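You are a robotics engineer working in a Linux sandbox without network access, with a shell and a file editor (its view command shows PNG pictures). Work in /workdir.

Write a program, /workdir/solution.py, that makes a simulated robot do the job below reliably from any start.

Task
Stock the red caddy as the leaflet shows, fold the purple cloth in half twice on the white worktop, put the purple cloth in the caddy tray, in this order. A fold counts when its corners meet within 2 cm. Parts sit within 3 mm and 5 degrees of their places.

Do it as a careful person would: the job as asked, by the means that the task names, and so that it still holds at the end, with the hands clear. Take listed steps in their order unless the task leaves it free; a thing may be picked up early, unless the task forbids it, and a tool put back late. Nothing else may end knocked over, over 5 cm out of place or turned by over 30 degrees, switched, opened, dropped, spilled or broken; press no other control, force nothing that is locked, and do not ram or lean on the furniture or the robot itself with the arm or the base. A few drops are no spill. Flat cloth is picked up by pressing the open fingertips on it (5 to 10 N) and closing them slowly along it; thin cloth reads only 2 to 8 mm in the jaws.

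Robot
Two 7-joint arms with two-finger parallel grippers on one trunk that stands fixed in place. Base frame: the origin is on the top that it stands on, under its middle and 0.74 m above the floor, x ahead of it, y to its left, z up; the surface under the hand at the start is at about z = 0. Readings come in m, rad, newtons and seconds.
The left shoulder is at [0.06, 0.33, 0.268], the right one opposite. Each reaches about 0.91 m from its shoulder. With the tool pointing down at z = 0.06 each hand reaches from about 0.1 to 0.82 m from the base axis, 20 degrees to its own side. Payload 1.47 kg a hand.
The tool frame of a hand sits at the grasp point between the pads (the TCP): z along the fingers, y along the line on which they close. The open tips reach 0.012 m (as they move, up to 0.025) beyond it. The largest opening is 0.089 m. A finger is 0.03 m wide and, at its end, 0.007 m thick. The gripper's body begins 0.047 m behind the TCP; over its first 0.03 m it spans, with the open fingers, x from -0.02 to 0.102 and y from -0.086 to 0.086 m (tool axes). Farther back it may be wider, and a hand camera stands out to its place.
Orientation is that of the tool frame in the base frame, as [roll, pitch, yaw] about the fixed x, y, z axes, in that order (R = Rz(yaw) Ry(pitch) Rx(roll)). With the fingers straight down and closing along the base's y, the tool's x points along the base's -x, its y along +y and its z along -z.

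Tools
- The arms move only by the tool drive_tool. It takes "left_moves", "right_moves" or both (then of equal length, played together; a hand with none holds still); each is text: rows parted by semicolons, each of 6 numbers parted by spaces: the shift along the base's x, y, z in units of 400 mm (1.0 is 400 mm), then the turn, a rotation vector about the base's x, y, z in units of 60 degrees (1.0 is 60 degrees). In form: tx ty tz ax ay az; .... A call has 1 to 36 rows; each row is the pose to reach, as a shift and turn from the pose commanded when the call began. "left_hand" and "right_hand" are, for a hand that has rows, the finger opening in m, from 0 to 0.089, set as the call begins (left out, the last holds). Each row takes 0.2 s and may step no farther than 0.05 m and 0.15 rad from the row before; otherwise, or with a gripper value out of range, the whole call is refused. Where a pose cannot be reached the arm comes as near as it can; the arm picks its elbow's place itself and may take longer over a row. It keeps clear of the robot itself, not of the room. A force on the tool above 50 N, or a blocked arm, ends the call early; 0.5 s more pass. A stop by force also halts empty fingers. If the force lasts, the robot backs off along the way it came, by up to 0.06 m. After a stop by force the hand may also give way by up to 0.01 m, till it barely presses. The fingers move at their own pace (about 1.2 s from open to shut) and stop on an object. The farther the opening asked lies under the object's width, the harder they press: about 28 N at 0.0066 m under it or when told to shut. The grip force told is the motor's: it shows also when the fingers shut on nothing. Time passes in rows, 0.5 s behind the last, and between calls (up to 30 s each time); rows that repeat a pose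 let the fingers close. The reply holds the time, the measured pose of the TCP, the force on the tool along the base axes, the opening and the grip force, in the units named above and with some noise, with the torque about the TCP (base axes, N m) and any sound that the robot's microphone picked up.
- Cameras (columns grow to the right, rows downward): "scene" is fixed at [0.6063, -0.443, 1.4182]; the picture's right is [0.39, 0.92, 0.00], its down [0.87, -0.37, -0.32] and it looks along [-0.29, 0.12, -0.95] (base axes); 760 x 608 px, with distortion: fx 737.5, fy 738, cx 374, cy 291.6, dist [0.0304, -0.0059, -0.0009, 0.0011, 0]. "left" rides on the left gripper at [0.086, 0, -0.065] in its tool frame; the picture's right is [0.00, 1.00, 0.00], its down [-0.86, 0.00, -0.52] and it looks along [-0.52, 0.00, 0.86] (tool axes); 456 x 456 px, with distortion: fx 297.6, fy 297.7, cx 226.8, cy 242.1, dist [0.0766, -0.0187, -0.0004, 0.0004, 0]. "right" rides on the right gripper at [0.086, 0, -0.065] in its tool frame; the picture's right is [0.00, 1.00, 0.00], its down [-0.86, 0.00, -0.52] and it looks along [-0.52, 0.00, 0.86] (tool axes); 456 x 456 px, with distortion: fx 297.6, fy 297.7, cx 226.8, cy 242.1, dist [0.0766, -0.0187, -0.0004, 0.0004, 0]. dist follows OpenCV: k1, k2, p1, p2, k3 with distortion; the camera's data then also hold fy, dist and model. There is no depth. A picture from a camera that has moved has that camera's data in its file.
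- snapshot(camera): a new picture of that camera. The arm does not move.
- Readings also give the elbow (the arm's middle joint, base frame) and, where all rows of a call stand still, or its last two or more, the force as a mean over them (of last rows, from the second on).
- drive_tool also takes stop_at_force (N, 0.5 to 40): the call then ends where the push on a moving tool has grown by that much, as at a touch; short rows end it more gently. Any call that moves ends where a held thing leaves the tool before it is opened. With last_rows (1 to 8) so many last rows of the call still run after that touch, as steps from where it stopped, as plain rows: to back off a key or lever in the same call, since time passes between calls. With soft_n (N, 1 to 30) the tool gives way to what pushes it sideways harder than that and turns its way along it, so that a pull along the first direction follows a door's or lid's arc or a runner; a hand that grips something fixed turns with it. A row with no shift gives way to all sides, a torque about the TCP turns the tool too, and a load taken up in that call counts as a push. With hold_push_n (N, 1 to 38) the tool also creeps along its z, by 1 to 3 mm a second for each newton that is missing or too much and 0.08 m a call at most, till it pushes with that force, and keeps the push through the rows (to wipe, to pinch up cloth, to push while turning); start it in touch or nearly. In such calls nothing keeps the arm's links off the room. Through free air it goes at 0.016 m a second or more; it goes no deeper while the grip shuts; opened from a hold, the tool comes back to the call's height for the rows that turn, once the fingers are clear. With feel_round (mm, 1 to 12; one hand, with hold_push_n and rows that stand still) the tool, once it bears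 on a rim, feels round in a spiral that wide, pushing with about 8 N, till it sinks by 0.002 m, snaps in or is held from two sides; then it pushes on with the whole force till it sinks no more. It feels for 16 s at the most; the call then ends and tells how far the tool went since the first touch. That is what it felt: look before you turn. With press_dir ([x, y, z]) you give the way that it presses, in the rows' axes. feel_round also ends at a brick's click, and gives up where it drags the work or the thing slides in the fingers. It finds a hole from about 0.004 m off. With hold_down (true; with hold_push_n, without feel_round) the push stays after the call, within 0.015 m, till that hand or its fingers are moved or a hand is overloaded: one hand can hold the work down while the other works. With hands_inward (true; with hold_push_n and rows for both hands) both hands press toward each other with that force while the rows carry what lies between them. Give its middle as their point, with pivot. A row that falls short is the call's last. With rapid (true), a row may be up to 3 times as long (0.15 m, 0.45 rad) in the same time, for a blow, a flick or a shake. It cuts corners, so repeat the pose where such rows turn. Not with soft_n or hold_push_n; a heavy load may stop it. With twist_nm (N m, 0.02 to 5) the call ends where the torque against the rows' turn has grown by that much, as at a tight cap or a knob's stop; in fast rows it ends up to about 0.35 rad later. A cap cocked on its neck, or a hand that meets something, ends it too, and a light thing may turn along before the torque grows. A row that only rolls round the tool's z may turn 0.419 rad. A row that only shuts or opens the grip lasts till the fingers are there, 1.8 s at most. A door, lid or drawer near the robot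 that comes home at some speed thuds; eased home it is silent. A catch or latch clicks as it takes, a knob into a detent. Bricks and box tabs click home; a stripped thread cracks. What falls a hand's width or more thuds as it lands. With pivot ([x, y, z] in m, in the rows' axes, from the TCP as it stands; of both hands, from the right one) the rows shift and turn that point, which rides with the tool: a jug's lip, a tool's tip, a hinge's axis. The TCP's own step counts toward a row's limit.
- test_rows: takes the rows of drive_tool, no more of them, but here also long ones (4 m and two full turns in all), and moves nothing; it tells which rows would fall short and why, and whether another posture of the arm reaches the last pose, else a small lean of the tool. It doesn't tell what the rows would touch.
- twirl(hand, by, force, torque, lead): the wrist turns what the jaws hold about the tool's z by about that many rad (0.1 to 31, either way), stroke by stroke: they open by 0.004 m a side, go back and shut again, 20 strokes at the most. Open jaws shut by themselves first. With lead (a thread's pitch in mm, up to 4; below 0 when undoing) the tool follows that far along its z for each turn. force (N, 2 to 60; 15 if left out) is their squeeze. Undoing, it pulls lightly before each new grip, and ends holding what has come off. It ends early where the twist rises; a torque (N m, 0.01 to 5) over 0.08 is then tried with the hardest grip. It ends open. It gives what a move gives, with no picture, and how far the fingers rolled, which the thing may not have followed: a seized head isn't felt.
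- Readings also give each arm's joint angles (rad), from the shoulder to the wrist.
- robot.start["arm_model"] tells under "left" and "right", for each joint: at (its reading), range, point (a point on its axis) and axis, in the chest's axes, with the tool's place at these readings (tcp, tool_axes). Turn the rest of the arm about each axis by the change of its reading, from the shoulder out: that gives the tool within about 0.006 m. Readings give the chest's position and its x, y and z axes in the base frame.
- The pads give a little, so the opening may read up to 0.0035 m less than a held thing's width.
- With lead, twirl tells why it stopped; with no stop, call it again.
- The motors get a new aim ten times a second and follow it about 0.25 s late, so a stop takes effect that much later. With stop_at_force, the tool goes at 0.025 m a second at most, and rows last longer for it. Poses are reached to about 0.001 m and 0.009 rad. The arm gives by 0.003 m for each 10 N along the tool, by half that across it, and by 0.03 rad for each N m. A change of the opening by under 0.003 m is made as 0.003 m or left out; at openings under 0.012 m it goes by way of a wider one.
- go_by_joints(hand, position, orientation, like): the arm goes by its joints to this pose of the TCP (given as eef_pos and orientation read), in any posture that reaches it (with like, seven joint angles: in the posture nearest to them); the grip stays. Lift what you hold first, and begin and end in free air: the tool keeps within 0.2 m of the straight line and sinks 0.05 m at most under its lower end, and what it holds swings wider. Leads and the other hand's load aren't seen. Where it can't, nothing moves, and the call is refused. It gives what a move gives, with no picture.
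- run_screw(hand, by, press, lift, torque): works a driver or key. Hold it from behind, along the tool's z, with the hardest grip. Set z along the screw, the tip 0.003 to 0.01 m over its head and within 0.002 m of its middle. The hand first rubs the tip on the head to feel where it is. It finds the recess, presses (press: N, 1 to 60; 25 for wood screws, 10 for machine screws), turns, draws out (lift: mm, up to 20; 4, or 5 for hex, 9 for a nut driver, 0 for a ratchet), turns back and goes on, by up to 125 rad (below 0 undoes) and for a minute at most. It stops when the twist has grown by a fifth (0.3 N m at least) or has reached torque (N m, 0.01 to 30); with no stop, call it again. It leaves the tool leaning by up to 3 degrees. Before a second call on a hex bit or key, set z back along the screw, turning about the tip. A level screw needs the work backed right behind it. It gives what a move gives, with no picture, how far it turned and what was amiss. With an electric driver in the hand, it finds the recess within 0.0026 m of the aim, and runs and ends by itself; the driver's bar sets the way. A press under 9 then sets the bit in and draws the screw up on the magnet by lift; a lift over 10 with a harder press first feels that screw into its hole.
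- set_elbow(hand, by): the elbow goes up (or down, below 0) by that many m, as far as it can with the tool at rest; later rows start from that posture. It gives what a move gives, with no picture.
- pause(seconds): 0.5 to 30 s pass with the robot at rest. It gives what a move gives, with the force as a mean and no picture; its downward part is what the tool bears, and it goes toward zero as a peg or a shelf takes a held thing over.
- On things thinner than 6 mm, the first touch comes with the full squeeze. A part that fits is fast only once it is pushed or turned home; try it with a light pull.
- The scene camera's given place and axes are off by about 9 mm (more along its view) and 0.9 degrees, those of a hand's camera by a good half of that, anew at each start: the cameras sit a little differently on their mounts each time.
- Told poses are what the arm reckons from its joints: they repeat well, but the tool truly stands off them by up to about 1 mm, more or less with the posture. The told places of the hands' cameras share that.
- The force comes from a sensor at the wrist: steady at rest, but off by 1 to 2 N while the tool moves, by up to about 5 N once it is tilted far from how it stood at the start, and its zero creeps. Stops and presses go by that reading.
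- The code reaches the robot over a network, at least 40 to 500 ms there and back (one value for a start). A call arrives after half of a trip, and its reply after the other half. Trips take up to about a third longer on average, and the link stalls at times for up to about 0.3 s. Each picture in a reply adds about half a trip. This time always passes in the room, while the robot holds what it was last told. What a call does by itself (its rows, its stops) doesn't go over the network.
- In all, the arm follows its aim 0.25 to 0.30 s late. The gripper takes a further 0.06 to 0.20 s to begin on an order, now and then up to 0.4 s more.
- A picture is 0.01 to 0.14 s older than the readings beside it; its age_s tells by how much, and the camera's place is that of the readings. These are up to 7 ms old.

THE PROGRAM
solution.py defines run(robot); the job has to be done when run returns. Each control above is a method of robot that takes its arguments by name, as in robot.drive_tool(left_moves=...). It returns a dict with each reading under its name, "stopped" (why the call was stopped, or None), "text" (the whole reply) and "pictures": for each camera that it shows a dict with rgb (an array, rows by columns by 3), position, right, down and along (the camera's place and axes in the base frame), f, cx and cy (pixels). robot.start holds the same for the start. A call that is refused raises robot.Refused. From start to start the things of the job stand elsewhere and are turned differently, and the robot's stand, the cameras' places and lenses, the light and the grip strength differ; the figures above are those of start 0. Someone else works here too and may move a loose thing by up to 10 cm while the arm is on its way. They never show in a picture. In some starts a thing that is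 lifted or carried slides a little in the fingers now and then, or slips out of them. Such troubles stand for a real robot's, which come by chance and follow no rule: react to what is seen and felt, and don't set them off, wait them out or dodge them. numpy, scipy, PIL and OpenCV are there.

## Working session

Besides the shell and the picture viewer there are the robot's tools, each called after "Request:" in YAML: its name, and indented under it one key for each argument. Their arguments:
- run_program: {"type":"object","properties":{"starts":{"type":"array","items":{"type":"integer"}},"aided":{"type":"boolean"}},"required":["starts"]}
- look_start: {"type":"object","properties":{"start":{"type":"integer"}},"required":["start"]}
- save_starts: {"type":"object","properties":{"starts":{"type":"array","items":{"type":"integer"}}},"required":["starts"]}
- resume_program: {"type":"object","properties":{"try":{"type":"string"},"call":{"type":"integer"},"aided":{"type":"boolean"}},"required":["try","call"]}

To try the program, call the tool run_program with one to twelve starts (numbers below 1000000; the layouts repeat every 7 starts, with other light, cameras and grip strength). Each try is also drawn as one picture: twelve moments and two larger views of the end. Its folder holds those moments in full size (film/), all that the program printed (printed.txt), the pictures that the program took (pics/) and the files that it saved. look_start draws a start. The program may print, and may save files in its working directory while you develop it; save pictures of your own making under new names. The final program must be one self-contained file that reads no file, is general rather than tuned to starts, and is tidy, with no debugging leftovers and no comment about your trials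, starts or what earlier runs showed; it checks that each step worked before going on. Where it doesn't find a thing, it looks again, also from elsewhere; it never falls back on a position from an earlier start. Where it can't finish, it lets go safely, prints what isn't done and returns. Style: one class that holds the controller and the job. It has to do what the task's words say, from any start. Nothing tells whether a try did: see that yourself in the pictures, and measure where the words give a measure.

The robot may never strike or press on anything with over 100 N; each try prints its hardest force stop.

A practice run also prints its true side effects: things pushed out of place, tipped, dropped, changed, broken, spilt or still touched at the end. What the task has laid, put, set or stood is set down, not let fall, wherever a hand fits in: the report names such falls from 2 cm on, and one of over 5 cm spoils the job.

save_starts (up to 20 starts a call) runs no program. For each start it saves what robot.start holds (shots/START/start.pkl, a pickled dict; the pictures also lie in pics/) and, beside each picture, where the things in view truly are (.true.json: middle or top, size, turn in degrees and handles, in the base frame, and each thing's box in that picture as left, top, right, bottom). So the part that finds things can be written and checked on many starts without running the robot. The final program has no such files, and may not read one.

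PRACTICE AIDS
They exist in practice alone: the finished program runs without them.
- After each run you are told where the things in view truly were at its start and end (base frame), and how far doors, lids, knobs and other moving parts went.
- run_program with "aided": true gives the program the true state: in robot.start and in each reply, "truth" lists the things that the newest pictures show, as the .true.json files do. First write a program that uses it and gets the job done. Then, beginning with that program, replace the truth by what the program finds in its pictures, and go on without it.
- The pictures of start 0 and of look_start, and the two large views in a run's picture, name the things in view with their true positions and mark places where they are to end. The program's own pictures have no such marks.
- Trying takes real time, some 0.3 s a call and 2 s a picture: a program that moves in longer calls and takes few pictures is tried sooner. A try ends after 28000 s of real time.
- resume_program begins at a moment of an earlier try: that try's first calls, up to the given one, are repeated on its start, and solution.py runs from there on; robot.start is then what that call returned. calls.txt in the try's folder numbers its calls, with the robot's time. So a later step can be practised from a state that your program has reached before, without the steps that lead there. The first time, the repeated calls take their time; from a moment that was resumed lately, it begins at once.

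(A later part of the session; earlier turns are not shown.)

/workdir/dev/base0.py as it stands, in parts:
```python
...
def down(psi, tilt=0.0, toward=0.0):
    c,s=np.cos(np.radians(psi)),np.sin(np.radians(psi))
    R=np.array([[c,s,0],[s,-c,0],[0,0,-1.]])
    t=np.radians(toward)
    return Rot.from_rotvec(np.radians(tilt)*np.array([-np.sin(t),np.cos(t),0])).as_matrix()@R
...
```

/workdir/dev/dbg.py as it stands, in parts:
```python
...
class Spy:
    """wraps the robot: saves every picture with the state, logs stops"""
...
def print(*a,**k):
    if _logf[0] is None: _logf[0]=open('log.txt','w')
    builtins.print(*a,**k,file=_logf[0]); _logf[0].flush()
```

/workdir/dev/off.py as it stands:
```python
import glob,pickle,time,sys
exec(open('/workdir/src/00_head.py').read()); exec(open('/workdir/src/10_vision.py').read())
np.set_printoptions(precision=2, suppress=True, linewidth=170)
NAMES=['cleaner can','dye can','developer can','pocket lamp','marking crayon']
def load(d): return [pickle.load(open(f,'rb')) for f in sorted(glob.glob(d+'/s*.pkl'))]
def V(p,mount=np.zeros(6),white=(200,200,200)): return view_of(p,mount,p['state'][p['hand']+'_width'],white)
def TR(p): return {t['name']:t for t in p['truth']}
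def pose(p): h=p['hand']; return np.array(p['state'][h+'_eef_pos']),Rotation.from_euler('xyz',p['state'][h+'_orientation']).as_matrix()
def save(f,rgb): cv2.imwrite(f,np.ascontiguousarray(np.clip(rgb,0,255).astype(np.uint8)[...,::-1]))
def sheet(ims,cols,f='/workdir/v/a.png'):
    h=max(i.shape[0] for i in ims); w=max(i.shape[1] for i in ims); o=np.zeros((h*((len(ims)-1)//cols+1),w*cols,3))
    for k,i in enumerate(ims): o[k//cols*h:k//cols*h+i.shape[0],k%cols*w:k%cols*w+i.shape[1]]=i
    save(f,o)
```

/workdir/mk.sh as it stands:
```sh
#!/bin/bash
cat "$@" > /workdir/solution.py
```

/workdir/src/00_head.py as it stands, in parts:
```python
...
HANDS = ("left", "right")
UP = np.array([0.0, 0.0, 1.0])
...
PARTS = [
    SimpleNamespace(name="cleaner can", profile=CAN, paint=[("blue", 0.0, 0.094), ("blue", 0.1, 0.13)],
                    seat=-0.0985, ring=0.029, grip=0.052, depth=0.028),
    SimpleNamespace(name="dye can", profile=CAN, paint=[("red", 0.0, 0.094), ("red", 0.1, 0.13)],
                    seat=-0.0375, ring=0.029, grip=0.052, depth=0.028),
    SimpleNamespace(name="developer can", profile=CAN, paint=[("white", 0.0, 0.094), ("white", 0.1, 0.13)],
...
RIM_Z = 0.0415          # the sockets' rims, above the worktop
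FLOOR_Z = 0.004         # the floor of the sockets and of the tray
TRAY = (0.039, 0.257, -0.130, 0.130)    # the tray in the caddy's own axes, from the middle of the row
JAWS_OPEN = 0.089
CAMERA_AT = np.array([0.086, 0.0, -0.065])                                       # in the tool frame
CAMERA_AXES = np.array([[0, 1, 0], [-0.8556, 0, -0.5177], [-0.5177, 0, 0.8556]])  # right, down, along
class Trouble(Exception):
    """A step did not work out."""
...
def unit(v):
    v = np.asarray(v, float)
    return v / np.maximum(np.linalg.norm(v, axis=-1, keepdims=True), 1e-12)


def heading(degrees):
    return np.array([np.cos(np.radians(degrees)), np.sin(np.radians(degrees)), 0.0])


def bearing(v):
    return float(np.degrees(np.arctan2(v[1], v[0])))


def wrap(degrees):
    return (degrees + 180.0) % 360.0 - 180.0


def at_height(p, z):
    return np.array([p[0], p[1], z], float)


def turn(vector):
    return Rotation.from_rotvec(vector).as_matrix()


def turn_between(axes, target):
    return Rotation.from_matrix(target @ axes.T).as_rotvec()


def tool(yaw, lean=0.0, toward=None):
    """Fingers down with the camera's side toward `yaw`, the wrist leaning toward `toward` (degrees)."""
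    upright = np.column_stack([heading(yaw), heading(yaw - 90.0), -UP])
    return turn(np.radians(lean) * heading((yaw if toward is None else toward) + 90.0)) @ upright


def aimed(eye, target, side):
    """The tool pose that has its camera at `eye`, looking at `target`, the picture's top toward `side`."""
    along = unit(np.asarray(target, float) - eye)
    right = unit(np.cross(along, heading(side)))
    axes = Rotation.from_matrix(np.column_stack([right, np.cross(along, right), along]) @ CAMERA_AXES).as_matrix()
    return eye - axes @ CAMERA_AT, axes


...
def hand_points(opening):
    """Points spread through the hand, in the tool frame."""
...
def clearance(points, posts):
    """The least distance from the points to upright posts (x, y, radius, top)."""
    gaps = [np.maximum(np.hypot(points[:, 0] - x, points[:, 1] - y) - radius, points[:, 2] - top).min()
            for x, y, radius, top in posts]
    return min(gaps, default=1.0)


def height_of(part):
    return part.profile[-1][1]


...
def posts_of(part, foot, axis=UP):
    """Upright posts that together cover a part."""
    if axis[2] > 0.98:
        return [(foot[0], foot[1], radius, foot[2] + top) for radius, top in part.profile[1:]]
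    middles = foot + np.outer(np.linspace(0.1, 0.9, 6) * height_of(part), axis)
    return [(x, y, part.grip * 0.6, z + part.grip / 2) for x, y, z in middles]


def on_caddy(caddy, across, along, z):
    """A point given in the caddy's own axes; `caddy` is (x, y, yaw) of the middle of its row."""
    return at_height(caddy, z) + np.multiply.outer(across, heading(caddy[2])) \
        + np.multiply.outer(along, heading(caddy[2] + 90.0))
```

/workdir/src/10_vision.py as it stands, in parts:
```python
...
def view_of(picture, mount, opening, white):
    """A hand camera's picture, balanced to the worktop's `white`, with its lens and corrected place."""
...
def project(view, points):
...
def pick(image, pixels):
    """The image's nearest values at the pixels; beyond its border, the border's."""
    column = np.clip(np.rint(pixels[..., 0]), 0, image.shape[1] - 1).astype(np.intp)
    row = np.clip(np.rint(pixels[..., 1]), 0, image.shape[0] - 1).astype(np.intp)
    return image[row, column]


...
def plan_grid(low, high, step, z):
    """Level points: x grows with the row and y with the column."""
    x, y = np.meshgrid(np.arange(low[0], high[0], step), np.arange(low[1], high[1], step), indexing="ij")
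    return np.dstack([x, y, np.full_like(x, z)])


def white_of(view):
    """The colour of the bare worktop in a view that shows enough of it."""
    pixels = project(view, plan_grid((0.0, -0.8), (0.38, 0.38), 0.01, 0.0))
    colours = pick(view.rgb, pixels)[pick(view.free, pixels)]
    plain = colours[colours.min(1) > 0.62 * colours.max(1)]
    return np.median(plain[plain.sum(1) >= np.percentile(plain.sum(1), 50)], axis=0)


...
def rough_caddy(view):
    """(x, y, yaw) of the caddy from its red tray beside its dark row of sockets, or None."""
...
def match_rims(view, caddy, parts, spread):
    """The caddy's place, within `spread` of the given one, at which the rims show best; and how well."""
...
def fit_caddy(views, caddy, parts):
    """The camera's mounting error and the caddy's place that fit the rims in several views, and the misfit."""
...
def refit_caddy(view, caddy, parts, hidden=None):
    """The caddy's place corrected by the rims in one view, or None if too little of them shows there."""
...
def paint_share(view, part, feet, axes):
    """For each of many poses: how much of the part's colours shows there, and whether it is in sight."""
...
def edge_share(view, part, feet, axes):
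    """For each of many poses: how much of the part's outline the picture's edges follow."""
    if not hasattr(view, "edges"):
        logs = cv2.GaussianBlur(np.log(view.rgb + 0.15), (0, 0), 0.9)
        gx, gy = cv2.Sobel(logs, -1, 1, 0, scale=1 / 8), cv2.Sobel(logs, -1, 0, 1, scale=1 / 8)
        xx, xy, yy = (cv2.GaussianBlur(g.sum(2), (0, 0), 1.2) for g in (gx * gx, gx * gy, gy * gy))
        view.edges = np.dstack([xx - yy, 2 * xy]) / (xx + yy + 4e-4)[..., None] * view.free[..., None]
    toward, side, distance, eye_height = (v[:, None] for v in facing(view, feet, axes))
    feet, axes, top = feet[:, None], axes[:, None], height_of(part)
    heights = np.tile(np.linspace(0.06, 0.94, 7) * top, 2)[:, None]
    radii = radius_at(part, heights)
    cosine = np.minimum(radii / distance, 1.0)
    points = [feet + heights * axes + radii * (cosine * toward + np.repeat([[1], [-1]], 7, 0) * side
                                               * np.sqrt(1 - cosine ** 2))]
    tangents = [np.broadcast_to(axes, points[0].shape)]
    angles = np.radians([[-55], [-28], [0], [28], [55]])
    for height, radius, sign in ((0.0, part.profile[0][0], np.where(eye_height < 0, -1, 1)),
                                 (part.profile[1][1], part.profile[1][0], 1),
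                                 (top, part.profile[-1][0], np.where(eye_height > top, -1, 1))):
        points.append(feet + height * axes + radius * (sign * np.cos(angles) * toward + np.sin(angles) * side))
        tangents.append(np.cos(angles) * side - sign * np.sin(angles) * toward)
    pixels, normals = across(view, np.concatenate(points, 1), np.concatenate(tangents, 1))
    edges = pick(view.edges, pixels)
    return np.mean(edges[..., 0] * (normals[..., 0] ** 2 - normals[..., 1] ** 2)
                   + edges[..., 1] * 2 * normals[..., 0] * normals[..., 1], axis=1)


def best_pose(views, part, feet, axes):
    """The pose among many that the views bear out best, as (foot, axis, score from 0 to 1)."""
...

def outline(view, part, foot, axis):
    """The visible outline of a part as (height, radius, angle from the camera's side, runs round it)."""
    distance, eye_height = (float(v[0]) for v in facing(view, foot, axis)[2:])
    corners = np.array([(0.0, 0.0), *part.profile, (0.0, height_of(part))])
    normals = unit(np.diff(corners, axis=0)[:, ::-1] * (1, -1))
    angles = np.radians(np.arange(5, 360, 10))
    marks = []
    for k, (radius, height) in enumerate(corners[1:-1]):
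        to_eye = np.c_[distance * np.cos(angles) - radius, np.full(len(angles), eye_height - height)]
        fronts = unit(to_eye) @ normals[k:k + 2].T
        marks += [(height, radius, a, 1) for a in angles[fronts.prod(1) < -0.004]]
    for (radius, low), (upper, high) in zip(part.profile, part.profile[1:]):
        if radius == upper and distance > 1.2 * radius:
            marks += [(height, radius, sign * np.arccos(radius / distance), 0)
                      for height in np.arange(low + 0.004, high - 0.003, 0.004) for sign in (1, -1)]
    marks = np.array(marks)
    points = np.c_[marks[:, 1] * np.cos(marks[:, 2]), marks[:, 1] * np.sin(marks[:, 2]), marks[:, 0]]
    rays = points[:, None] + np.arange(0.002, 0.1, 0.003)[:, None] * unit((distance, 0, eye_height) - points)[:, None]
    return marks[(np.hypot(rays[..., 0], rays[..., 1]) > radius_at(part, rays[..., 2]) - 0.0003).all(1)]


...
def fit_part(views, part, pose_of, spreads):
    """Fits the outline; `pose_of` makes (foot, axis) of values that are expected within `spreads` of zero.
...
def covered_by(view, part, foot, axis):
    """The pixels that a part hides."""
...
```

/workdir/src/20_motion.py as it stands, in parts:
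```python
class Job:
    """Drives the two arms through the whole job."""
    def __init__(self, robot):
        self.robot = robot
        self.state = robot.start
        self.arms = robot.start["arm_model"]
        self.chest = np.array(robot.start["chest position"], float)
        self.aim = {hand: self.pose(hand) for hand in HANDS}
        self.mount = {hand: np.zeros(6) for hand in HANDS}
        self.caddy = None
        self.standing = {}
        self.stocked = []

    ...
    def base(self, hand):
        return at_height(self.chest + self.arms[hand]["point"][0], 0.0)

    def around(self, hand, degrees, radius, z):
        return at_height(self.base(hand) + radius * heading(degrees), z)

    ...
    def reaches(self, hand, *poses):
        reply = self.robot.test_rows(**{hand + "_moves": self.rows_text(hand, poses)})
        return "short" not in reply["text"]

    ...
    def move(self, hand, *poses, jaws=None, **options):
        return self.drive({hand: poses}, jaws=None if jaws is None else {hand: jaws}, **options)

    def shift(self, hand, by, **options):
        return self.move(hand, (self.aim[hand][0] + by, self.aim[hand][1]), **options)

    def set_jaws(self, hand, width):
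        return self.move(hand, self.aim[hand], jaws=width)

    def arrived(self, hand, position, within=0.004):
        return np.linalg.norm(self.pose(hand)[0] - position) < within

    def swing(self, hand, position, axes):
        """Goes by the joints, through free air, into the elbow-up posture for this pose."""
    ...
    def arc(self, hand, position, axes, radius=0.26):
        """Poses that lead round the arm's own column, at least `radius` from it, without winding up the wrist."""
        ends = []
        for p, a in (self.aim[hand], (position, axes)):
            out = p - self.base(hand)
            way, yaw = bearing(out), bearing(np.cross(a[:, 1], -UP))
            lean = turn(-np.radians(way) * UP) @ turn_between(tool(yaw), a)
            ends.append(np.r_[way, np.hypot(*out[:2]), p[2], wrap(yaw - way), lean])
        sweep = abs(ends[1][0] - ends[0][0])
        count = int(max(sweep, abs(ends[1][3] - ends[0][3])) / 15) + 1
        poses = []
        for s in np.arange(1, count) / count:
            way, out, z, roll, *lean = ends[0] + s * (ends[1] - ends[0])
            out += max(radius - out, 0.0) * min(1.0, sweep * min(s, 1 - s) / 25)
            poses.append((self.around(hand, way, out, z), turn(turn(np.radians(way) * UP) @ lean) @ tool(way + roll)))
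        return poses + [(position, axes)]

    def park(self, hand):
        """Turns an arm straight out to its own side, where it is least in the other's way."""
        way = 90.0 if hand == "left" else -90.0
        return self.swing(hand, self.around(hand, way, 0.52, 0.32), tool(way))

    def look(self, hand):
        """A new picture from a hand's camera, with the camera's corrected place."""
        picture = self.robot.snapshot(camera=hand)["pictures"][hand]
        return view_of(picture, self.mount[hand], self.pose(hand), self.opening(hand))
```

```bash
cd /workdir; python3 - <<'EOF'
s=open('src/10_vision.py').read()
s=s.replace('''    return np.mean(edges[..., 0] * (normals[..., 0] ** 2 - normals[..., 1] ** 2)
                   + edges[..., 1] * 2 * normals[..., 0] * normals[..., 1], axis=1)
''','''    follows = edges[..., 0] * (normals[..., 0] ** 2 - normals[..., 1] ** 2) + edges[..., 1] * 2 * normals.prod(-1)
    curves = np.stack([curve.mean(1) for curve in np.split(follows, [7, 14, 19, 24], axis=1)])
    return np.mean(np.sqrt(np.maximum(curves, 0.0)), axis=0) ** 2
''')
s=s.replace('''def outline(view, part''','''def standing_poses(places):
    return places, np.tile(UP, (len(places), 1))


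def lying_poses(part, places, rises, every):
    """A part on its side with its middle over each place, on supports of these heights, turned every so often."""
    axes = np.array([heading(degrees) for degrees in range(0, 360, every)])
    middles = (places[:, None] + np.outer(np.add(rises, part.grip / 2), UP)).reshape(-1, 1, 3)
    return (middles - axes * height_of(part) / 2).reshape(-1, 3), np.tile(axes, (len(middles), 1))


def bent(foot, axis, about):
    """Makes poses of five values: a shift, and a turn across the axis about the point `about` up the part."""
    first = unit(np.cross(axis, UP if abs(axis[2]) < 0.7 else heading(0)))
    second = np.cross(axis, first)

    def pose_of(values):
        turned = unit(axis + values[3] * first + values[4] * second)
        return foot + values[:3] + about * (axis - turned), turned
    return pose_of


def outline(view, part''',1)
open('src/10_vision.py','w').write(s)

s=open('src/00_head.py').read()
s=s.replace('''JAWS_OPEN = 0.089
''','''# Upright posts (x, y, radius, top) that the hand keeps off: the mast's bracket, and what stands taller.
BRACKET = (0.045, 0.0, 0.03, 0.104)
TALL = [(-0.005, 0.0, 0.03, 1.0), (0.06, 0.33, 0.075, 1.0), (0.06, -0.33, 0.06, 1.0)] + [
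    (-0.14, y, 0.06, 0.3) for y in np.arange(-0.45, 0.0, 0.05)]
JAWS_OPEN = 0.089
''')
s=s.replace('''def on_caddy(''','''def part_points(part, foot, axis):
    """Points round a part's foot and top."""
    first = unit(np.cross(axis, UP if abs(axis[2]) < 0.7 else heading(0)))
    angles = np.radians(np.arange(0, 360, 30))[:, None]
    circle = part.grip / 2 * (np.cos(angles) * first + np.sin(angles) * np.cross(axis, first))
    return np.vstack([foot + share * height_of(part) * axis + circle for share in (0.0, 0.5, 1.0)])


def on_caddy(''')
open('src/00_head.py','w').write(s)

s=open('src/20_motion.py').read()
s=s.replace('''        self.standing = {}
''','''        self.white = {hand: np.full(3, 200.0) for hand in HANDS}
        self.loose = {}
        self.bare = None
''')
s=s.replace("return view_of(picture, self.mount[hand], self.pose(hand), self.opening(hand))","return view_of(picture, self.mount[hand], self.opening(hand), self.white[hand])")
s=s.replace("count = int(max(sweep, abs(ends[1][3] - ends[0][3])) / 15) + 1","count = int(max(sweep / 5, abs(ends[1][0] + ends[1][3] - ends[0][0] - ends[0][3]) / 7.5,\n                        abs(ends[1][1] - ends[0][1]) / 0.03)) + 1")
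s+='''    def look_from(self, hand, eye, target, side):
        """A view from this place, or None if the arm can't get its camera there."""
        return self.look(hand) if self.swing(hand, *aimed(np.array(eye, float), target, side)) else None

'''
open('src/20_motion.py','w').write(s)
EOF
cat > src/30_stock.py <<'EOF'
    # ------------------------------------------------------------ the caddy

    def search_caddy(self, hand):
        """Looks from one place after another till the caddy shows; returns that view."""
        for eye, side in (((0.42, 0.08, 0.36), -15), ((0.40, -0.12, 0.40), -30), ((0.42, 0.22, 0.40), 15),
                          ((0.45, 0.0, 0.50), 0)):
            view = self.look_from(hand, eye, at_height(eye - 0.2 * heading(side), 0.0), side)
            if view is None:
                continue
            self.white[hand] = self.white[hand] * white_of(view)
            view = self.look(hand)
            place = rough_caddy(view)
            if place is not None:
                self.caddy = place
                return view
        raise Trouble("the caddy was not found")

    def calibrate(self, hand):
        """Finds the caddy, and from its rims seen from several sides how the hand's camera truly sits."""
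        for height in (0.24, 0.28, 0.21):
            self.mount[hand] = np.zeros(6)
            views = [self.search_caddy(hand)]
            row = on_caddy(self.caddy, 0.0, 0.0, RIM_Z)
            for across_row, along_row, lower in ((0.18, 0.14, 0.0), (0.11, 0.0, 0.03), (0.12, -0.16, 0.0)):
                eye = on_caddy(self.caddy, across_row, along_row, height - lower)
                views.append(self.look_from(hand, eye, row, bearing(eye - row)))
            fit = fit_caddy([view for view in views if view is not None], self.caddy, PARTS)
            self.shift(hand, UP * (0.28 - self.aim[hand][0][2]))
            if fit is not None and fit[2] < 0.4:
                self.mount[hand], self.caddy = fit[:2]
                return
        raise Trouble("the caddy's sockets could not be measured")

    def refind_caddy(self):
        """Finds the caddy anew with the right hand, whatever already stands in it."""
        self.shift("right", UP * max(0.3 - self.aim["right"][0][2], 0.0))
        view = self.search_caddy("right")
        self.caddy = match_rims(view, self.caddy, PARTS, 0.02)[0]

    def seat(self, part):
        return on_caddy(self.caddy, 0.0, part.seat, FLOOR_Z)

    def obstacles(self, but=None):
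        """Posts for the parts, wherever they are, and for the caddy's walls and its row."""
        posts = [BRACKET]
        for part in PARTS:
            if part in self.stocked:
                posts += posts_of(part, self.seat(part))
            elif part is not but and part.name in self.loose:
                posts += posts_of(part, *self.loose[part.name])
        along, out = np.arange(TRAY[2], TRAY[3] + 0.01, 0.01), np.arange(-TRAY[0], TRAY[1], 0.01)
        walls = [(x, y) for x in (-TRAY[0], 0.0, TRAY[0] - 0.002, TRAY[1] + 0.002) for y in along]
        walls += [(x, y) for x in out for y in (TRAY[2] - 0.002, TRAY[3] + 0.002)]
        return posts + [(*on_caddy(self.caddy, x, y, 0.0)[:2], 0.003, RIM_Z) for x, y in walls]

    # ------------------------------------------------------------ finding the parts

    def survey(self, wide):
        """Looks over the worktop from several sides and notes where the loose parts are."""
        places = [(-20, 0.40), (-45, 0.40), (-70, 0.40), (-95, 0.40)]
        if wide:
            places = [(68, 0.66), (52, 0.55), (35, 0.45), (8, 0.40)] + places
        self.move("right", (at_height(self.aim["right"][0], max(self.aim["right"][0][2], 0.25)),
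                            self.aim["right"][1]), jaws=JAWS_OPEN)
        views = [self.look("right") for way, radius in places
                 if self.swing("right", self.around("right", way, radius, 0.3), tool(way))]
        grid = plan_grid((-0.15, -0.9), (0.42, 0.42 if wide else -0.1), 0.004, 0.0)
        self.bare = (grid, 0.004 * ndimage.distance_transform_edt(
            np.any([pick(view.masks["white"] & view.free, project(view, grid)) for view in views], axis=0)))
        grid = grid.reshape(-1, 3)
        for x, y, radius, _ in TALL:
            grid = grid[np.hypot(grid[:, 0] - x, grid[:, 1] - y) > radius + 0.01]
        self.loose = {}
        for part in sorted(PARTS, key=lambda p: p.paint[0][0] == "white"):
            if part in self.stocked:
                pose = (self.seat(part), UP)
            else:
                *pose, score = best_pose(views, part, *standing_poses(grid))
                if wide and score < 0.5:
                    *lying, lying_score = best_pose(views, part, *lying_poses(part, grid[::2], (0.002, 0.022), 15))
                    pose, score = (lying, lying_score) if lying_score > score else (pose, score)
                if score < 0.25:
                    continue
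                self.loose[part.name] = tuple(pose)
            for view in views:
                view.free &= ~(covered_by(view, part, *pose) & ~view.masks["white"])

    def refresh(self, view, wanted):
        """Checks the standing parts against a new view; returns whether the wanted one was seen."""
        seen = False
        for part in PARTS:
            foot, axis = self.loose.get(part.name, (None, None))
            if foot is None or axis[2] < 0.98 or not paint_share(view, part, foot[None], axis[None])[1][0]:
                continue
            for spread in (0.012, 0.125):
                places = plan_grid(foot[:2] - spread, foot[:2] + spread, 0.002, foot[2]).reshape(-1, 3)
                found, _, score = best_pose([view], part, *standing_poses(places))
                if score > 0.45:
                    found = fit_part([view], part, lambda v: (found + np.r_[v, 0.0], UP), np.full(2, 0.01))[0]
                    self.loose[part.name] = (found, UP)
                    seen |= part is wanted
                    break
        return seen

    def free_spot(self, part, near, far):
        """The place on the bare worktop, this far from the right arm's column, that has most room round it."""
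        grid, room = (a[::3, ::3] for a in self.bare)
        out = grid - self.base("right")
        radius = np.linalg.norm(out, axis=2)
        room = np.where((radius > near) & (radius < far) & (out[..., 0] > 0.05) & (out[..., 1] < 0), room, 0.0)
        for x, y, size, _ in self.obstacles(but=part):
            for inward in (0.0, 0.07, 0.14):
                room = np.minimum(room, np.linalg.norm(grid - inward * unit(out) - (x, y, 0), axis=2) - size + inward / 3)
        if room.max() < 0.05:
            raise Trouble("there is no free spot on the worktop")
        return grid[np.unravel_index(room.argmax(), room.shape)]

    # ------------------------------------------------------------ handling the parts

    def glide(self, position, axes, part=None, held=None, jaws=None):
        """Takes the right hand, and what it holds, to a pose: up, across no higher than needed, and down."""
        points = hand_points(jaws or self.opening("right"))[::3]
        if held is not None:
            points = np.vstack([points, part_points(part, *held)])
        poses = [self.aim["right"]] + self.arc("right", position, axes)
        posts = np.array(self.obstacles(but=part if held is not None else None))
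        heights = []
        for at, turned in poses:
            spread = points @ turned.T
            over = np.hypot(*((at + spread)[:, None, :2] - posts[:, :2]).T) < posts[:, 2:3] + 0.028
            heights.append(max(0.08 - spread[:, 2].min(), np.max(over * (posts[:, 3:] + 0.025 - spread[:, 2]))))
        heights = np.maximum(ndimage.maximum_filter1d(heights, 3), [at[2] for at, _ in poses])
        heights = np.max(heights - 0.02 * np.abs(np.subtract.outer(*[np.arange(len(poses))] * 2)), axis=1)
        path = [(at_height(at, z), turned) for (at, turned), z in zip(poses, heights)]
        if self.move("right", *path, (position, axes), step=0.035, jaws=jaws, rest=1):
            raise Trouble(self.state["stopped"])
        if not self.arrived("right", position):
            raise Trouble("the right hand could not get to its place")

    def best_grasp(self, options, opening, part):
        """Of (cost, position, axes) options, the cheapest with room for the hand that the arm reaches."""
        points, posts = hand_points(opening), self.obstacles(but=part) + TALL
        posts = [post for post in posts if np.hypot(*(options[0][1][:2] - post[:2])) < 0.22]
        ranked = []
        for cost, position, axes in options:
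            roll = wrap(bearing(position - self.base("right")) - bearing(np.cross(axes[:, 1], -UP)))
            room = clearance(points @ axes.T + position, posts)
            if room > 0.0015 and abs(roll) < 160:
                ranked.append((cost + abs(roll) / 900 - min(room, 0.012) / 0.02, position, axes))
        for _, position, axes in sorted(ranked, key=lambda option: option[0])[:12]:
            path = self.arc("right", at_height(position, max(position[2] + 0.06, 0.2)), axes)
            if self.reaches("right", *path[::-4][::-1], (position, axes)):
                return position, axes
        return None

    def take(self, part, position, axes):
        """Lowers the open hand round a part and closes on it."""
        if self.move("right", (position, axes), step=0.01, stop_at_force=4, rest=1):
            raise Trouble(f"the hand met something on its way down to the {part.name}")
        self.set_jaws("right", 0.0)
        if not part.grip * 0.75 < self.opening("right") < part.grip + 0.004:
            raise Trouble(f"the {part.name} was not between the fingers")
        foot, axis = self.loose.pop(part.name)
        foot = (foot - position) @ axes
        axis = unit(axis @ axes * (1, 0, 1))
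        return foot * (1, 0, 1), axis

    def pick_standing(self, part):
        """Takes a standing part by its top; returns its foot and axis in the tool frame."""
        opening = min(part.grip + 0.024, JAWS_OPEN)
        for _ in range(4):
            foot = self.loose[part.name][0]
            pads = foot + UP * (height_of(part) - part.depth - 0.008)
            out = foot - self.base("right")
            least = np.interp(np.hypot(*out[:2]), (0.11, 0.14, 0.2, 0.21), (20, 14, 7, 0))
            options = []
            for lean in (least, least + 8, least + 16):
                for roll in range(-150, 151, 15) if lean == 0 else range(-30, 31, 15):
                    axes = tool(bearing(out) + roll, lean)
                    options.append((lean / 30 + abs(roll) / 600, pads - 0.008 * axes[:, 2], axes))
            grasp = self.best_grasp(options, opening, part)
            if grasp is None:
                raise Trouble(f"there is no room to take the {part.name}")
            position, axes = grasp
            above = at_height(position, foot[2] + height_of(part) + 0.045)
            self.glide(above + unit(out) * least / 700, axes, jaws=opening)
            if not self.refresh(self.look("right"), part):
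                raise Trouble(f"the {part.name} is not where it was")
            moved = self.loose[part.name][0] - foot
            if np.linalg.norm(moved) < 0.008:
                self.move("right", (above + moved - UP * 0.01, axes))
                return self.take(part, position + moved, axes)
        raise Trouble(f"the {part.name} does not stay put")

    def measure_held(self, part, held, view):
        """The held part's foot and axis in the tool frame, as a view shows them."""
        if self.opening("right") < part.grip * 0.55:
            raise Trouble(f"the {part.name} slipped out of the hand")
        position, axes = self.pose("right")
        pads = float((UP * 0.008 - held[0]) @ held[1])
        tries = [(held[0] - slide * held[1] + pads * (held[1] - axis), axis) for slide in np.arange(-0.004, 0.03, 0.002)
                 for axis in (turn((0, tilt, 0)) @ held[1] for tilt in np.radians(np.arange(-8, 9, 2)))]
        foot, axis, _ = best_pose([view], part, *(np.array(a) @ axes.T + b for a, b in zip(zip(*tries), (position, 0))))
        foot, axis, share = fit_part([view], part, bent(foot, axis, pads), np.array([0.002, 0.002, 0.005, 0.03, 0.03]))
        return ((foot - position) @ axes, axis @ axes) if share > 0.35 else held

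    def carried_to(self, held, foot, axes, axis=UP):
        """The tool pose, turned as little as may be from `axes`, that has the held part at `foot` along `axis`."""
        way = np.cross(axes @ held[1], axis)
        axes = turn(unit(way) * np.arctan2(np.linalg.norm(way), axes @ held[1] @ axis)) @ axes
        return foot - axes @ held[0], axes

    def let_go(self, part, rise):
        self.set_jaws("right", min(part.grip + 0.012, JAWS_OPEN))
        self.shift("right", UP * rise, step=0.025)

    def set_down(self, part, held, foot, axes, axis=UP):
        """Sets the held part on the worktop by touch."""
        position, axes = self.carried_to(held, foot, axes, axis)
        self.glide(position + UP * 0.04, axes, part, held)
        position, axes = self.carried_to(self.measure_held(part, held, self.look("right")), foot, axes, axis)
        self.move("right", (position + UP * 0.012, axes), step=0.02)
        self.move("right", (position - UP * 0.012, axes), step=0.004, stop_at_force=3)
        self.set_jaws("right", min(part.grip + 0.03, JAWS_OPEN))
        self.shift("right", -0.05 * axes[:, 2] + UP * 0.03, step=0.025)
        self.loose[part.name] = (foot, axis)

    def socket_pose(self, part, held):
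        """The tool pose that seats the held part, or holds it a few millimetres short where the hand needs that."""
        options = []
        for yaw in range(-180, 180, 8):
            position, axes = self.carried_to(held, self.seat(part), tool(yaw))
            options += [(short / 0.015, position + UP * short, axes) for short in (0.0, 0.005, 0.01)]
        return self.best_grasp(options, part.grip + 0.008, part)

    def insert(self, part, held, position, axes):
        """Measures part and socket from beside the socket, then lowers the part into it."""
        short = (position + axes @ held[0])[2] - FLOOR_Z
        for attempt in range(4):
            beside = on_caddy(self.caddy, 0.05, part.seat, RIM_Z + 0.03)
            if attempt:
                self.move("right", self.carried_to(held, beside, axes), rest=1)
            else:
                self.glide(*self.carried_to(held, beside, axes), part, held)
            view = self.look("right")
            held = self.measure_held(part, held, view)
            position, axes = self.pose("right")
            hidden = covered_by(view, part, position + axes @ held[0], axes @ held[1])
            for other in self.stocked:
                hidden |= covered_by(view, other, self.seat(other) + UP * (RIM_Z - FLOOR_Z), UP)
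            place = refit_caddy(view, self.caddy, PARTS, hidden)
            if place is None:
                self.refind_caddy()
                self.glide(*self.carried_to(held, on_caddy(self.caddy, 0.05, part.seat, 0.1), axes), part, held)
                continue
            self.caddy = place
            drift = self.aim["right"][0] - position, turn_between(axes, self.aim["right"][1])
            position, axes = self.carried_to(held, self.seat(part), axes)
            position, axes = position + drift[0], turn(drift[1]) @ axes
            over = position + UP * (RIM_Z - FLOOR_Z + 0.012)
            if self.move("right", (over + UP * 0.012, axes), (over, axes), step=0.02, rest=1) \
                    or not self.arrived("right", over):
                raise Trouble(f"the {part.name} did not get over its socket")
            self.move("right", (position + UP * (short or -0.003), axes), step=0.005, stop_at_force=3, rest=1)
            if self.opening("right") < part.grip * 0.55:
                raise Trouble(f"the {part.name} slipped out of the hand")
            if attempt and (self.pose("right")[0] - position)[2] > 0.02:
                self.move("right", self.aim["right"], hold_push_n=8, feel_round=3, press_dir=[0, 0, -1], rest=2)
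                self.move("right", (at_height(self.aim["right"][0], position[2] + short), axes),
                          step=0.005, stop_at_force=3)
            if (self.pose("right")[0] - position)[2] < 0.016:
                return self.let_go(part, max(0.2 - position[2], 0.06))
            self.shift("right", UP * 0.025)
        raise Trouble(f"the {part.name} does not go into its socket")

    def is_seated(self, part):
        """Whether the part shows in its socket, seen from over the tray."""
        for along in (0.0, -0.06, 0.06):
            position = on_caddy(self.caddy, 0.06, part.seat + along, 0.23)
            self.move("right", *self.arc("right", position, tool(self.caddy[2])), jaws=JAWS_OPEN, rest=1)
            view = self.look("right")
            places = self.seat(part) + plan_grid((-0.004, -0.004), (0.005, 0.005), 0.001, 0.0).reshape(-1, 3)
            if best_pose([view], part, *standing_poses(places))[2] > 0.2:
                return True
        return False

    def stock_part(self, part):
        if part.name not in self.loose:
            raise Trouble(f"the {part.name} was not found")
        if self.loose[part.name][1][2] < 0.98:
            self.stand_up(part)
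        held = self.pick_standing(part)
        target = self.socket_pose(part, held)
        if target is None:
            spot = self.free_spot(part, 0.27, 0.42)
            self.set_down(part, held, spot, tool(bearing(spot - self.base("right"))))
            held = self.pick_standing(part)
            target = self.socket_pose(part, held)
        if target is None:
            raise Trouble(f"the hand has no room at the {part.name}'s socket")
        self.insert(part, held, *target)
        if not self.is_seated(part):
            raise Trouble(f"the {part.name} does not show in its socket")

    def free_hand(self, part):
        """After a mishap: sets down what the right hand still holds, and opens it."""
        if self.state["right_gripper_force"] > 8 and self.opening("right") > part.grip * 0.55:
            position, axes = self.pose("right")
            held = (UP @ axes * (part.depth - height_of(part)), UP @ axes)
            self.shift("right", UP * 0.05)
            spot = self.free_spot(part, 0.27, 0.42)
            self.set_down(part, held, spot, tool(bearing(spot - self.base("right"))))
        else:
            self.shift("right", UP * 0.06, jaws=max(self.opening("right"), part.grip), step=0.025)

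    def stock(self):
        self.survey(wide=False)
        for part in PARTS:
            for attempt in range(6):
                try:
                    self.stock_part(part)
                    break
                except Trouble as trouble:
                    print(f"Trying again: {trouble}")
                    self.free_hand(part)
                    if self.is_seated(part):
                        break
                    self.survey(wide=True)
            else:
                raise Trouble(f"the {part.name} could not be stocked")
            self.loose.pop(part.name, None)
            self.stocked.append(part)

EOF
cat > dev/e9.py <<'EOF'
def run(robot):
    spy=Spy(robot); j=Job(spy)
    trace(j,spy,['calibrate','survey','refresh','best_grasp','take','measure_held','insert','is_seated','stock_part','set_down','refind_caddy','free_hand','let_go'])
    try:
        j.park('right'); j.calibrate('left'); j.park('left'); j.calibrate('right'); print(j.mount,j.caddy,j.white)
        j.stock()
    except Trouble as e: print('GAVE UP',e)
    j.swing('right',np.array([0.33,-0.27,0.30]),tool(10)); j.look('right')
    print('real',time.time()-spy.t0)
EOF
cat >> dev/dbg.py <<'EOF'
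def brief(v):
    if isinstance(v,SimpleNamespace): return getattr(v,'name','view')
    if isinstance(v,np.ndarray): return str(np.round(v,4)).replace('\n','') if v.shape!=(3,3) else 'yaw%.0f/z%s'%(bearing(np.cross(v[:,1],-UP)),np.round(v[:,2],2)) if v.size<10 else 'arr'
    if isinstance(v,(tuple,list)): return '('+', '.join(brief(x) for x in v)+')' if len(v)<6 else '[%d]'%len(v)
    if isinstance(v,float): return '%.4f'%v
    return str(v)[:60]
def trace(j,spy,names):
    spy.extra=lambda:dict(mount=dict(j.mount),white=dict(j.white),caddy=j.caddy)
    for n in names:
        def mk(n,f):
            def g(*a,**k):
                old=spy.tag; spy.tag=n
                try: r=f(*a,**k)
                except Trouble as e:
                    print(f"[{spy.last['time_s']:.0f}] {n} TROUBLE {str(e)[:90]}"); raise
                finally: spy.tag=old
                print(f"[{spy.last['time_s']:.0f} s{spy.n-1}] {n}",' '.join(brief(x) for x in a if isinstance(x,(SimpleNamespace,str)))[:30],'->',brief(r) if not(isinstance(r,np.ndarray) and r.size>12) else 'arr')
                if n=='survey': print('   ',{k:brief(v) for k,v in j.loose.items()})
                return r
            return g
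        setattr(j,n,mk(n,getattr(j,n)))
EOF
./mk.sh src/00_head.py src/10_vision.py src/20_motion.py src/30_stock.py dev/model.py dev/dbg.py dev/e9.py; python3 -c "import solution"
```

```text
(no output)
```

Request:
run_program:
  starts: [20,21,23]
  aided: true

```text
start 20: the program ran to its end; ended at 411 s after 225 calls; force stops 0; side effects: none; picture: runs/012_start20/film.png
truly, at the start (base frame, m): cleaner can middle [0.228, -0.463, 0.067], turned 131.0 degrees; dye can middle [0.075, -0.676, 0.067], turned 136.0 degrees; developer can middle [0.033, -0.518, 0.067], turned 167.0 degrees; pocket lamp middle [0.115, -0.518, 0.052], turned 96.0 degrees; marking crayon middle [0.355, -0.521, 0.043], turned 116.0 degrees; purple cloth middle [0.227, -0.266, 0.019], its own corners [[0.198, -0.319, 0.001], [0.143, -0.22, 0.001], [0.334, -0.242, 0.001], [0.223, -0.389, 0.002]], 28% lying open; white worktop top [0.044, -0.24, 0.0], turned 90.0 degrees; caddy tray top [0.254, 0.095, 0.004], turned 90.0 degrees; clipboard middle [-0.148, -0.73, 0.009], turned 94.0 degrees; red caddy middle [0.217, 0.095, 0.021], turned 90.0 degrees
truly, at the end (base frame, m): cleaner can middle [0.108, -0.007, 0.073], turned -171.0 degrees; dye can middle [0.107, 0.047, 0.101], turned -58.0 degrees; developer can middle [0.033, -0.518, 0.067], turned 167.0 degrees; pocket lamp middle [0.115, -0.518, 0.052], turned 96.0 degrees; marking crayon middle [0.355, -0.521, 0.043], turned 116.0 degrees; purple cloth middle [0.227, -0.266, 0.019], its own corners [[0.198, -0.319, 0.001], [0.143, -0.22, 0.001], [0.334, -0.242, 0.001], [0.223, -0.389, 0.002]], 28% lying open; white worktop top [0.044, -0.24, 0.0], turned 90.0 degrees; caddy tray top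 [0.255, 0.095, 0.004], turned 90.0 degrees; lap joint middle [0.232, 0.75, 0.008], turned 95.0 degrees; leaflet middle [-0.212, 1.09, 0.133], turned 90.0 degrees

start 21: the program crashed; ended at 99 s after 74 calls; force stops 0; side effects: none; picture: runs/012_start21/film.png
truly, at the start (base frame, m): cleaner can middle [0.195, -0.527, 0.067], turned 83.0 degrees; dye can middle [0.066, -0.681, 0.067], turned 103.0 degrees; developer can middle [0.158, -0.412, 0.067], turned 142.0 degrees; pocket lamp middle [0.324, -0.622, 0.052], turned 75.0 degrees; marking crayon middle [0.267, -0.491, 0.043], turned 96.0 degrees; purple cloth middle [0.227, -0.266, 0.019], its own corners [[0.198, -0.319, 0.001], [0.143, -0.22, 0.001], [0.334, -0.243, 0.001], [0.223, -0.389, 0.002]], 28% lying open; white worktop top [0.044, -0.24, 0.0], turned 90.0 degrees; caddy tray top [0.255, 0.095, 0.004], turned 90.0 degrees; clipboard middle [-0.148, -0.73, 0.009], turned 94.0 degrees; red caddy middle [0.217, 0.095, 0.021], turned 90.0 degrees
truly, at the end (base frame, m): cleaner can middle [0.161, -0.21, 0.026], turned 118.0 degrees; dye can middle [0.066, -0.681, 0.067], turned 103.0 degrees; developer can middle [0.158, -0.412, 0.067], turned 142.0 degrees; pocket lamp middle [0.324, -0.622, 0.052], turned 75.0 degrees; marking crayon middle [0.267, -0.491, 0.043], turned 96.0 degrees; purple cloth middle [0.232, -0.275, 0.018], its own corners [[0.195, -0.329, 0.001], [0.161, -0.249, 0.001], [0.334, -0.243, 0.001], [0.226, -0.393, 0.002]], 27% lying open; white worktop top [0.044, -0.24, 0.0], turned 90.0 degrees; caddy tray top [0.255, 0.095, 0.004], turned 90.0 degrees; clipboard middle [-0.148, -0.73, 0.009], turned 94.0 degrees; lap joint middle [0.232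, 0.75, 0.008], turned 95.0 degrees; leaflet middle [-0.211, 1.09, 0.133], turned 90.0 degrees
Traceback (most recent call last):
  File "solution.py", line 1059, in run
    j.stock()
    ~~~~~~~^^
  File "solution.py", line 983, in stock
    self.stock_part(part)
    ~~~~~~~~~~~~~~~^^^^^^
  File "solution.py", line 1045, in g
    try: r=f(*a,**k)
           ~^^^^^^^^
  File "solution.py", line 953, in stock_part
    self.stand_up(part)
    ^^^^^^^^^^^^^
AttributeError: 'Job' object has no attribute 'stand_up'

start 23: the program ran to its end; ended at 622 s after 269 calls; force stops 0; side effects: kit developer on the floor; kit cleaner is still touched; picture: runs/012_start23/film.png
truly, at the start (base frame, m): cleaner can middle [0.177, -0.435, 0.067], turned 121.0 degrees; dye can middle [0.082, -0.662, 0.067], turned 121.0 degrees; developer can middle [0.086, -0.477, 0.067], turned 155.0 degrees; pocket lamp middle [0.163, -0.543, 0.052], turned 89.0 degrees; marking crayon middle [0.228, -0.609, 0.043], turned 125.0 degrees; purple cloth middle [0.227, -0.266, 0.019], its own corners [[0.198, -0.319, 0.001], [0.143, -0.22, 0.001], [0.334, -0.242, 0.001], [0.223, -0.389, 0.002]], 28% lying open; white worktop top [0.044, -0.24, 0.0], turned 90.0 degrees; caddy tray top [0.254, 0.095, 0.004], turned 90.0 degrees; clipboard middle [-0.148, -0.73, 0.009], turned 94.0 degrees; red caddy middle [0.217, 0.095, 0.021], turned 90.0 degrees
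truly, at the end (base frame, m): cleaner can middle [0.079, 0.002, 0.079], turned 166.0 degrees; dye can middle [0.109, 0.062, 0.071], turned -65.0 degrees; pocket lamp middle [0.163, -0.543, 0.052], turned 89.0 degrees; marking crayon middle [0.228, -0.609, 0.043], turned 125.0 degrees; purple cloth middle [0.227, -0.266, 0.019], its own corners [[0.198, -0.319, 0.001], [0.143, -0.22, 0.001], [0.334, -0.242, 0.001], [0.223, -0.389, 0.002]], 28% lying open; white worktop top [0.044, -0.24, 0.0], turned 90.0 degrees; caddy tray top [0.255, 0.098, 0.004], turned 90.0 degrees; lap joint middle [0.232, 0.75, 0.008], turned 95.0 degrees; leaflet middle [-0.212, 1.09, 0.133], turned 90.0 degrees
```

```bash
cd /workdir; cut -c1-220 runs/012_start20/log.txt
```

```text
[17 s4] calibrate left -> None
[36 s9] calibrate right -> None
{'left': array([-0.0005,  0.0011,  0.0025, -0.0065,  0.0093,  0.0031]), 'right': array([ 0.0043, -0.0009, -0.0069,  0.0009, -0.0024, -0.0006])} [ 0.1082  0.0952 -0.0222] {'left': array([232., 214., 192.]), 'right': array
[46 s13] survey  -> None
    {'cleaner can': '([ 0.23  -0.464  0.   ], [0. 0. 1.])', 'dye can': '([ 0.078 -0.676  0.   ], [0. 0. 1.])', 'lamp': '([ 0.118 -0.516  0.   ], [0. 0. 1.])', 'crayon': '([ 0.358 -0.52   0.   ], [0. 0. 1.])', 'developer 
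[46 s13] best_grasp cleaner can -> ([ 0.23  -0.464  0.106], yaw-38/z[ 0.  0. -1.])
[53 s14] refresh view cleaner can -> True
[60 s14] take cleaner can -> ([0.    0.    0.106], [ 0.  0. -1.])
[60 s14] best_grasp cleaner can -> ([ 0.1082 -0.0033  0.11  ], yaw20/z[ 0.  0. -1.])
[68 s15] measure_held cleaner can view -> ([-0.0035  0.0013  0.1217], [ 0.0921 -0.0173 -0.9956])
[76 s15] let_go cleaner can -> None
[76 s15] insert cleaner can -> None
[78 s16] is_seated cleaner can -> True
[78 s16] stock_part cleaner can -> None
[78 s16] best_grasp dye can -> ([ 0.078 -0.676  0.106], yaw-87/z[ 0.  0. -1.])
[87 s17] refresh view dye can -> True
[94 s17] take dye can -> ([0.    0.    0.106], [ 0.  0. -1.])
[94 s17] best_grasp dye can -> ([0.1085 0.0577 0.11  ], yaw84/z[ 0.  0. -1.])
  [96.8] insert drive_tool right [ 0.1449 -0.6687  0.1867] w 0.012 F [-0.1, 0.3, 0.1] q [-1.64 -0.38  0.3   2.52  0.13  0.98 -0.12]  stopped in row 6 (right hand): the held thing left the tool; the commanded pose is now 
[97] insert TROUBLE stopped in row 6 (right hand): the held thing left the tool; the commanded pose is now the
[97] stock_part TROUBLE stopped in row 6 (right hand): the held thing left the tool; the commanded pose is now the
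Trying again: stopped in row 6 (right hand): the held thing left the tool; the commanded pose is now the measured one
[98 s17] free_hand dye can -> None
[109 s20] is_seated dye can -> False
[129 s28] survey  -> None
    {'dye can': '([ 0.078 -0.668  0.   ], [0. 0. 1.])', 'lamp': '([ 0.114 -0.516  0.   ], [0. 0. 1.])', 'crayon': '([ 0.358 -0.52   0.   ], [0. 0. 1.])', 'developer can': '([ 0.034 -0.516  0.   ], [0. 0. 1.])'}
[129 s28] best_grasp dye can -> ([ 0.078 -0.668  0.106], yaw-87/z[ 0.  0. -1.])
[135 s29] refresh view dye can -> True
[142 s29] take dye can -> ([0.    0.    0.106], [ 0.  0. -1.])
[142 s29] best_grasp dye can -> ([0.1085 0.0577 0.11  ], yaw84/z[ 0.  0. -1.])
[154 s30] measure_held dye can view -> ([-0.0161 -0.0042  0.1256], [ 0.1993  0.0611 -0.978 ])
[161 s31] measure_held dye can view -> ([-0.02   -0.0044  0.1498], [ 0.2161  0.056  -0.9748])
[169 s31] let_go dye can -> None
[169 s31] insert dye can -> None
[177 s34] is_seated dye can -> False
[177] stock_part TROUBLE the dye can does not show in its socket
Trying again: the dye can does not show in its socket
[178 s34] free_hand dye can -> None
[184 s37] is_seated dye can -> False
[204 s45] survey  -> None
    {'lamp': '([ 0.118 -0.516  0.   ], [0. 0. 1.])', 'crayon': '([ 0.358 -0.52   0.   ], [0. 0. 1.])', 'developer can': '([ 0.034 -0.516  0.   ], [0. 0. 1.])'}
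[204] stock_part TROUBLE the dye can was not found
Trying again: the dye can was not found
[215 s45] free_hand dye can -> None
[227 s48] is_seated dye can -> False
[247 s56] survey  -> None
    {'lamp': '([ 0.114 -0.516  0.   ], [0. 0. 1.])', 'crayon': '([ 0.358 -0.52   0.   ], [0. 0. 1.])', 'developer can': '([ 0.034 -0.516  0.   ], [0. 0. 1.])'}
[247] stock_part TROUBLE the dye can was not found
Trying again: the dye can was not found
[264 s56] free_hand dye can -> None
[275 s59] is_seated dye can -> False
[295 s67] survey  -> None
    {'lamp': '([ 0.118 -0.516  0.   ], [0. 0. 1.])', 'crayon': '([ 0.358 -0.52   0.   ], [0. 0. 1.])', 'developer can': '([ 0.034 -0.516  0.   ], [0. 0. 1.])'}
[295] stock_part TROUBLE the dye can was not found
Trying again: the dye can was not found
[312 s67] free_hand dye can -> None
[324 s70] is_seated dye can -> False
[344 s78] survey  -> None
    {'lamp': '([ 0.118 -0.516  0.   ], [0. 0. 1.])', 'crayon': '([ 0.358 -0.52   0.   ], [0. 0. 1.])', 'developer can': '([ 0.034 -0.516  0.   ], [0. 0. 1.])'}
[344] stock_part TROUBLE the dye can was not found
Trying again: the dye can was not found
[360 s78] free_hand dye can -> None
[372 s81] is_seated dye can -> False
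[391 s89] survey  -> None
    {'lamp': '([ 0.118 -0.516  0.   ], [0. 0. 1.])', 'crayon': '([ 0.358 -0.52   0.   ], [0. 0. 1.])', 'developer can': '([ 0.034 -0.516  0.   ], [0. 0. 1.])'}
GAVE UP the dye can could not be stocked
real 463.8825192451477
```

```bash
cd /workdir; for s in 21 23; do grep -v "best_grasp\|calibrate\|^{\|^    {" runs/012_start$s/log.txt | head -24 | cut -c1-200; echo; done; cat > dev/held.py <<'EOF'
exec(open('/workdir/dev/off.py').read())
ims=[]
for d in sys.argv[1:]:
    for i,p in enumerate(load(d)):
        if p['tag']=='measure_held' and len(ims)<10:
            q,Q=pose(p); t=min([t for t in p['truth'] if t['name'] in NAMES],key=lambda t:np.linalg.norm(np.array(t['centre'])-q))
            print(d[-2:],i,t['name'],(np.array(t['centre'])-q)@Q*1000,t['tilt'],p['state']['right_width'],p['state']['right_gripper_force']); ims.append(cv2.resize(p['rgb'],None,fx=0.7,fy=0.7))
sheet(ims,5)
EOF
python3 dev/held.py runs/012_start20 runs/012_start21 runs/012_start23
```

```text
[43 s13] survey  -> None
[48 s14] refresh view cleaner can -> True
[55 s14] take cleaner can -> ([0.    0.    0.106], [ 0.  0. -1.])
[63 s15] measure_held cleaner can view -> ([-0.0107  0.0044  0.1301], [ 0.0997 -0.0345 -0.9944])
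[70 s15] let_go cleaner can -> None
[70 s15] insert cleaner can -> None
[75 s18] is_seated cleaner can -> False
[75] stock_part TROUBLE the cleaner can does not show in its socket
Trying again: the cleaner can does not show in its socket
[76 s18] free_hand cleaner can -> None
[81 s21] is_seated cleaner can -> False
[99 s29] survey  -> None

[46 s13] survey  -> None
[53 s14] refresh view cleaner can -> True
[60 s14] take cleaner can -> ([0.0201 0.     0.1039], [-0.2053 -0.     -0.9787])
[67 s15] measure_held cleaner can view -> ([0.0139 0.0042 0.1242], [-0.0823 -0.0367 -0.9959])
[74 s16] measure_held cleaner can view -> ([0.0138 0.0037 0.1211], [-0.0844 -0.0329 -0.9959])
[99 s17] measure_held cleaner can view -> ([0.0205 0.0046 0.1163], [-0.1452 -0.05   -0.9881])
[124 s18] measure_held cleaner can view -> ([0.0223 0.0081 0.1268], [-0.1508 -0.0757 -0.9857])
[131 s18] let_go cleaner can -> None
[131 s18] insert cleaner can -> None
[132 s19] is_seated cleaner can -> True
[132 s19] stock_part cleaner can -> None
[141 s20] refresh view dye can -> True
[148 s20] take dye can -> ([0.    0.    0.106], [ 0.  0. -1.])
[160 s21] measure_held dye can view -> ([ 0.0023 -0.0004  0.1137], [ 0.0123  0.0111 -0.9999])
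[168 s21] let_go dye can -> None
[168 s21] insert dye can -> None
[171 s22] is_seated dye can -> True
[171 s22] stock_part dye can -> None
[180 s23] refresh view developer can -> True
[186 s23] take developer can -> ([ 0.022  -0.      0.1035], [-0.2247  0.     -0.9744])
[198 s24] measure_held developer can view -> ([0.0188 0.0027 0.1202], [-0.1361 -0.0289 -0.9903])
[205 s25] measure_held developer can view -> ([0.0147 0.0042 0.1211], [-0.0705 -0.0467 -0.9964])
[212 s26] measure_held developer can view -> ([0.0154 0.0033 0.121 ], [-0.0876 -0.04   -0.9953])
[219 s27] measure_held developer can view -> ([0.0152 0.0031 0.1202], [-0.0611 -0.0492 -0.9969])
Traceback (most recent call last):
  File "/workdir/dev/held.py", line 8, in <module>
    sheet(ims,5)
    ~~~~~^^^^^^^
  File "<string>", line 11, in sheet
ValueError: max() iterable argument is empty
```

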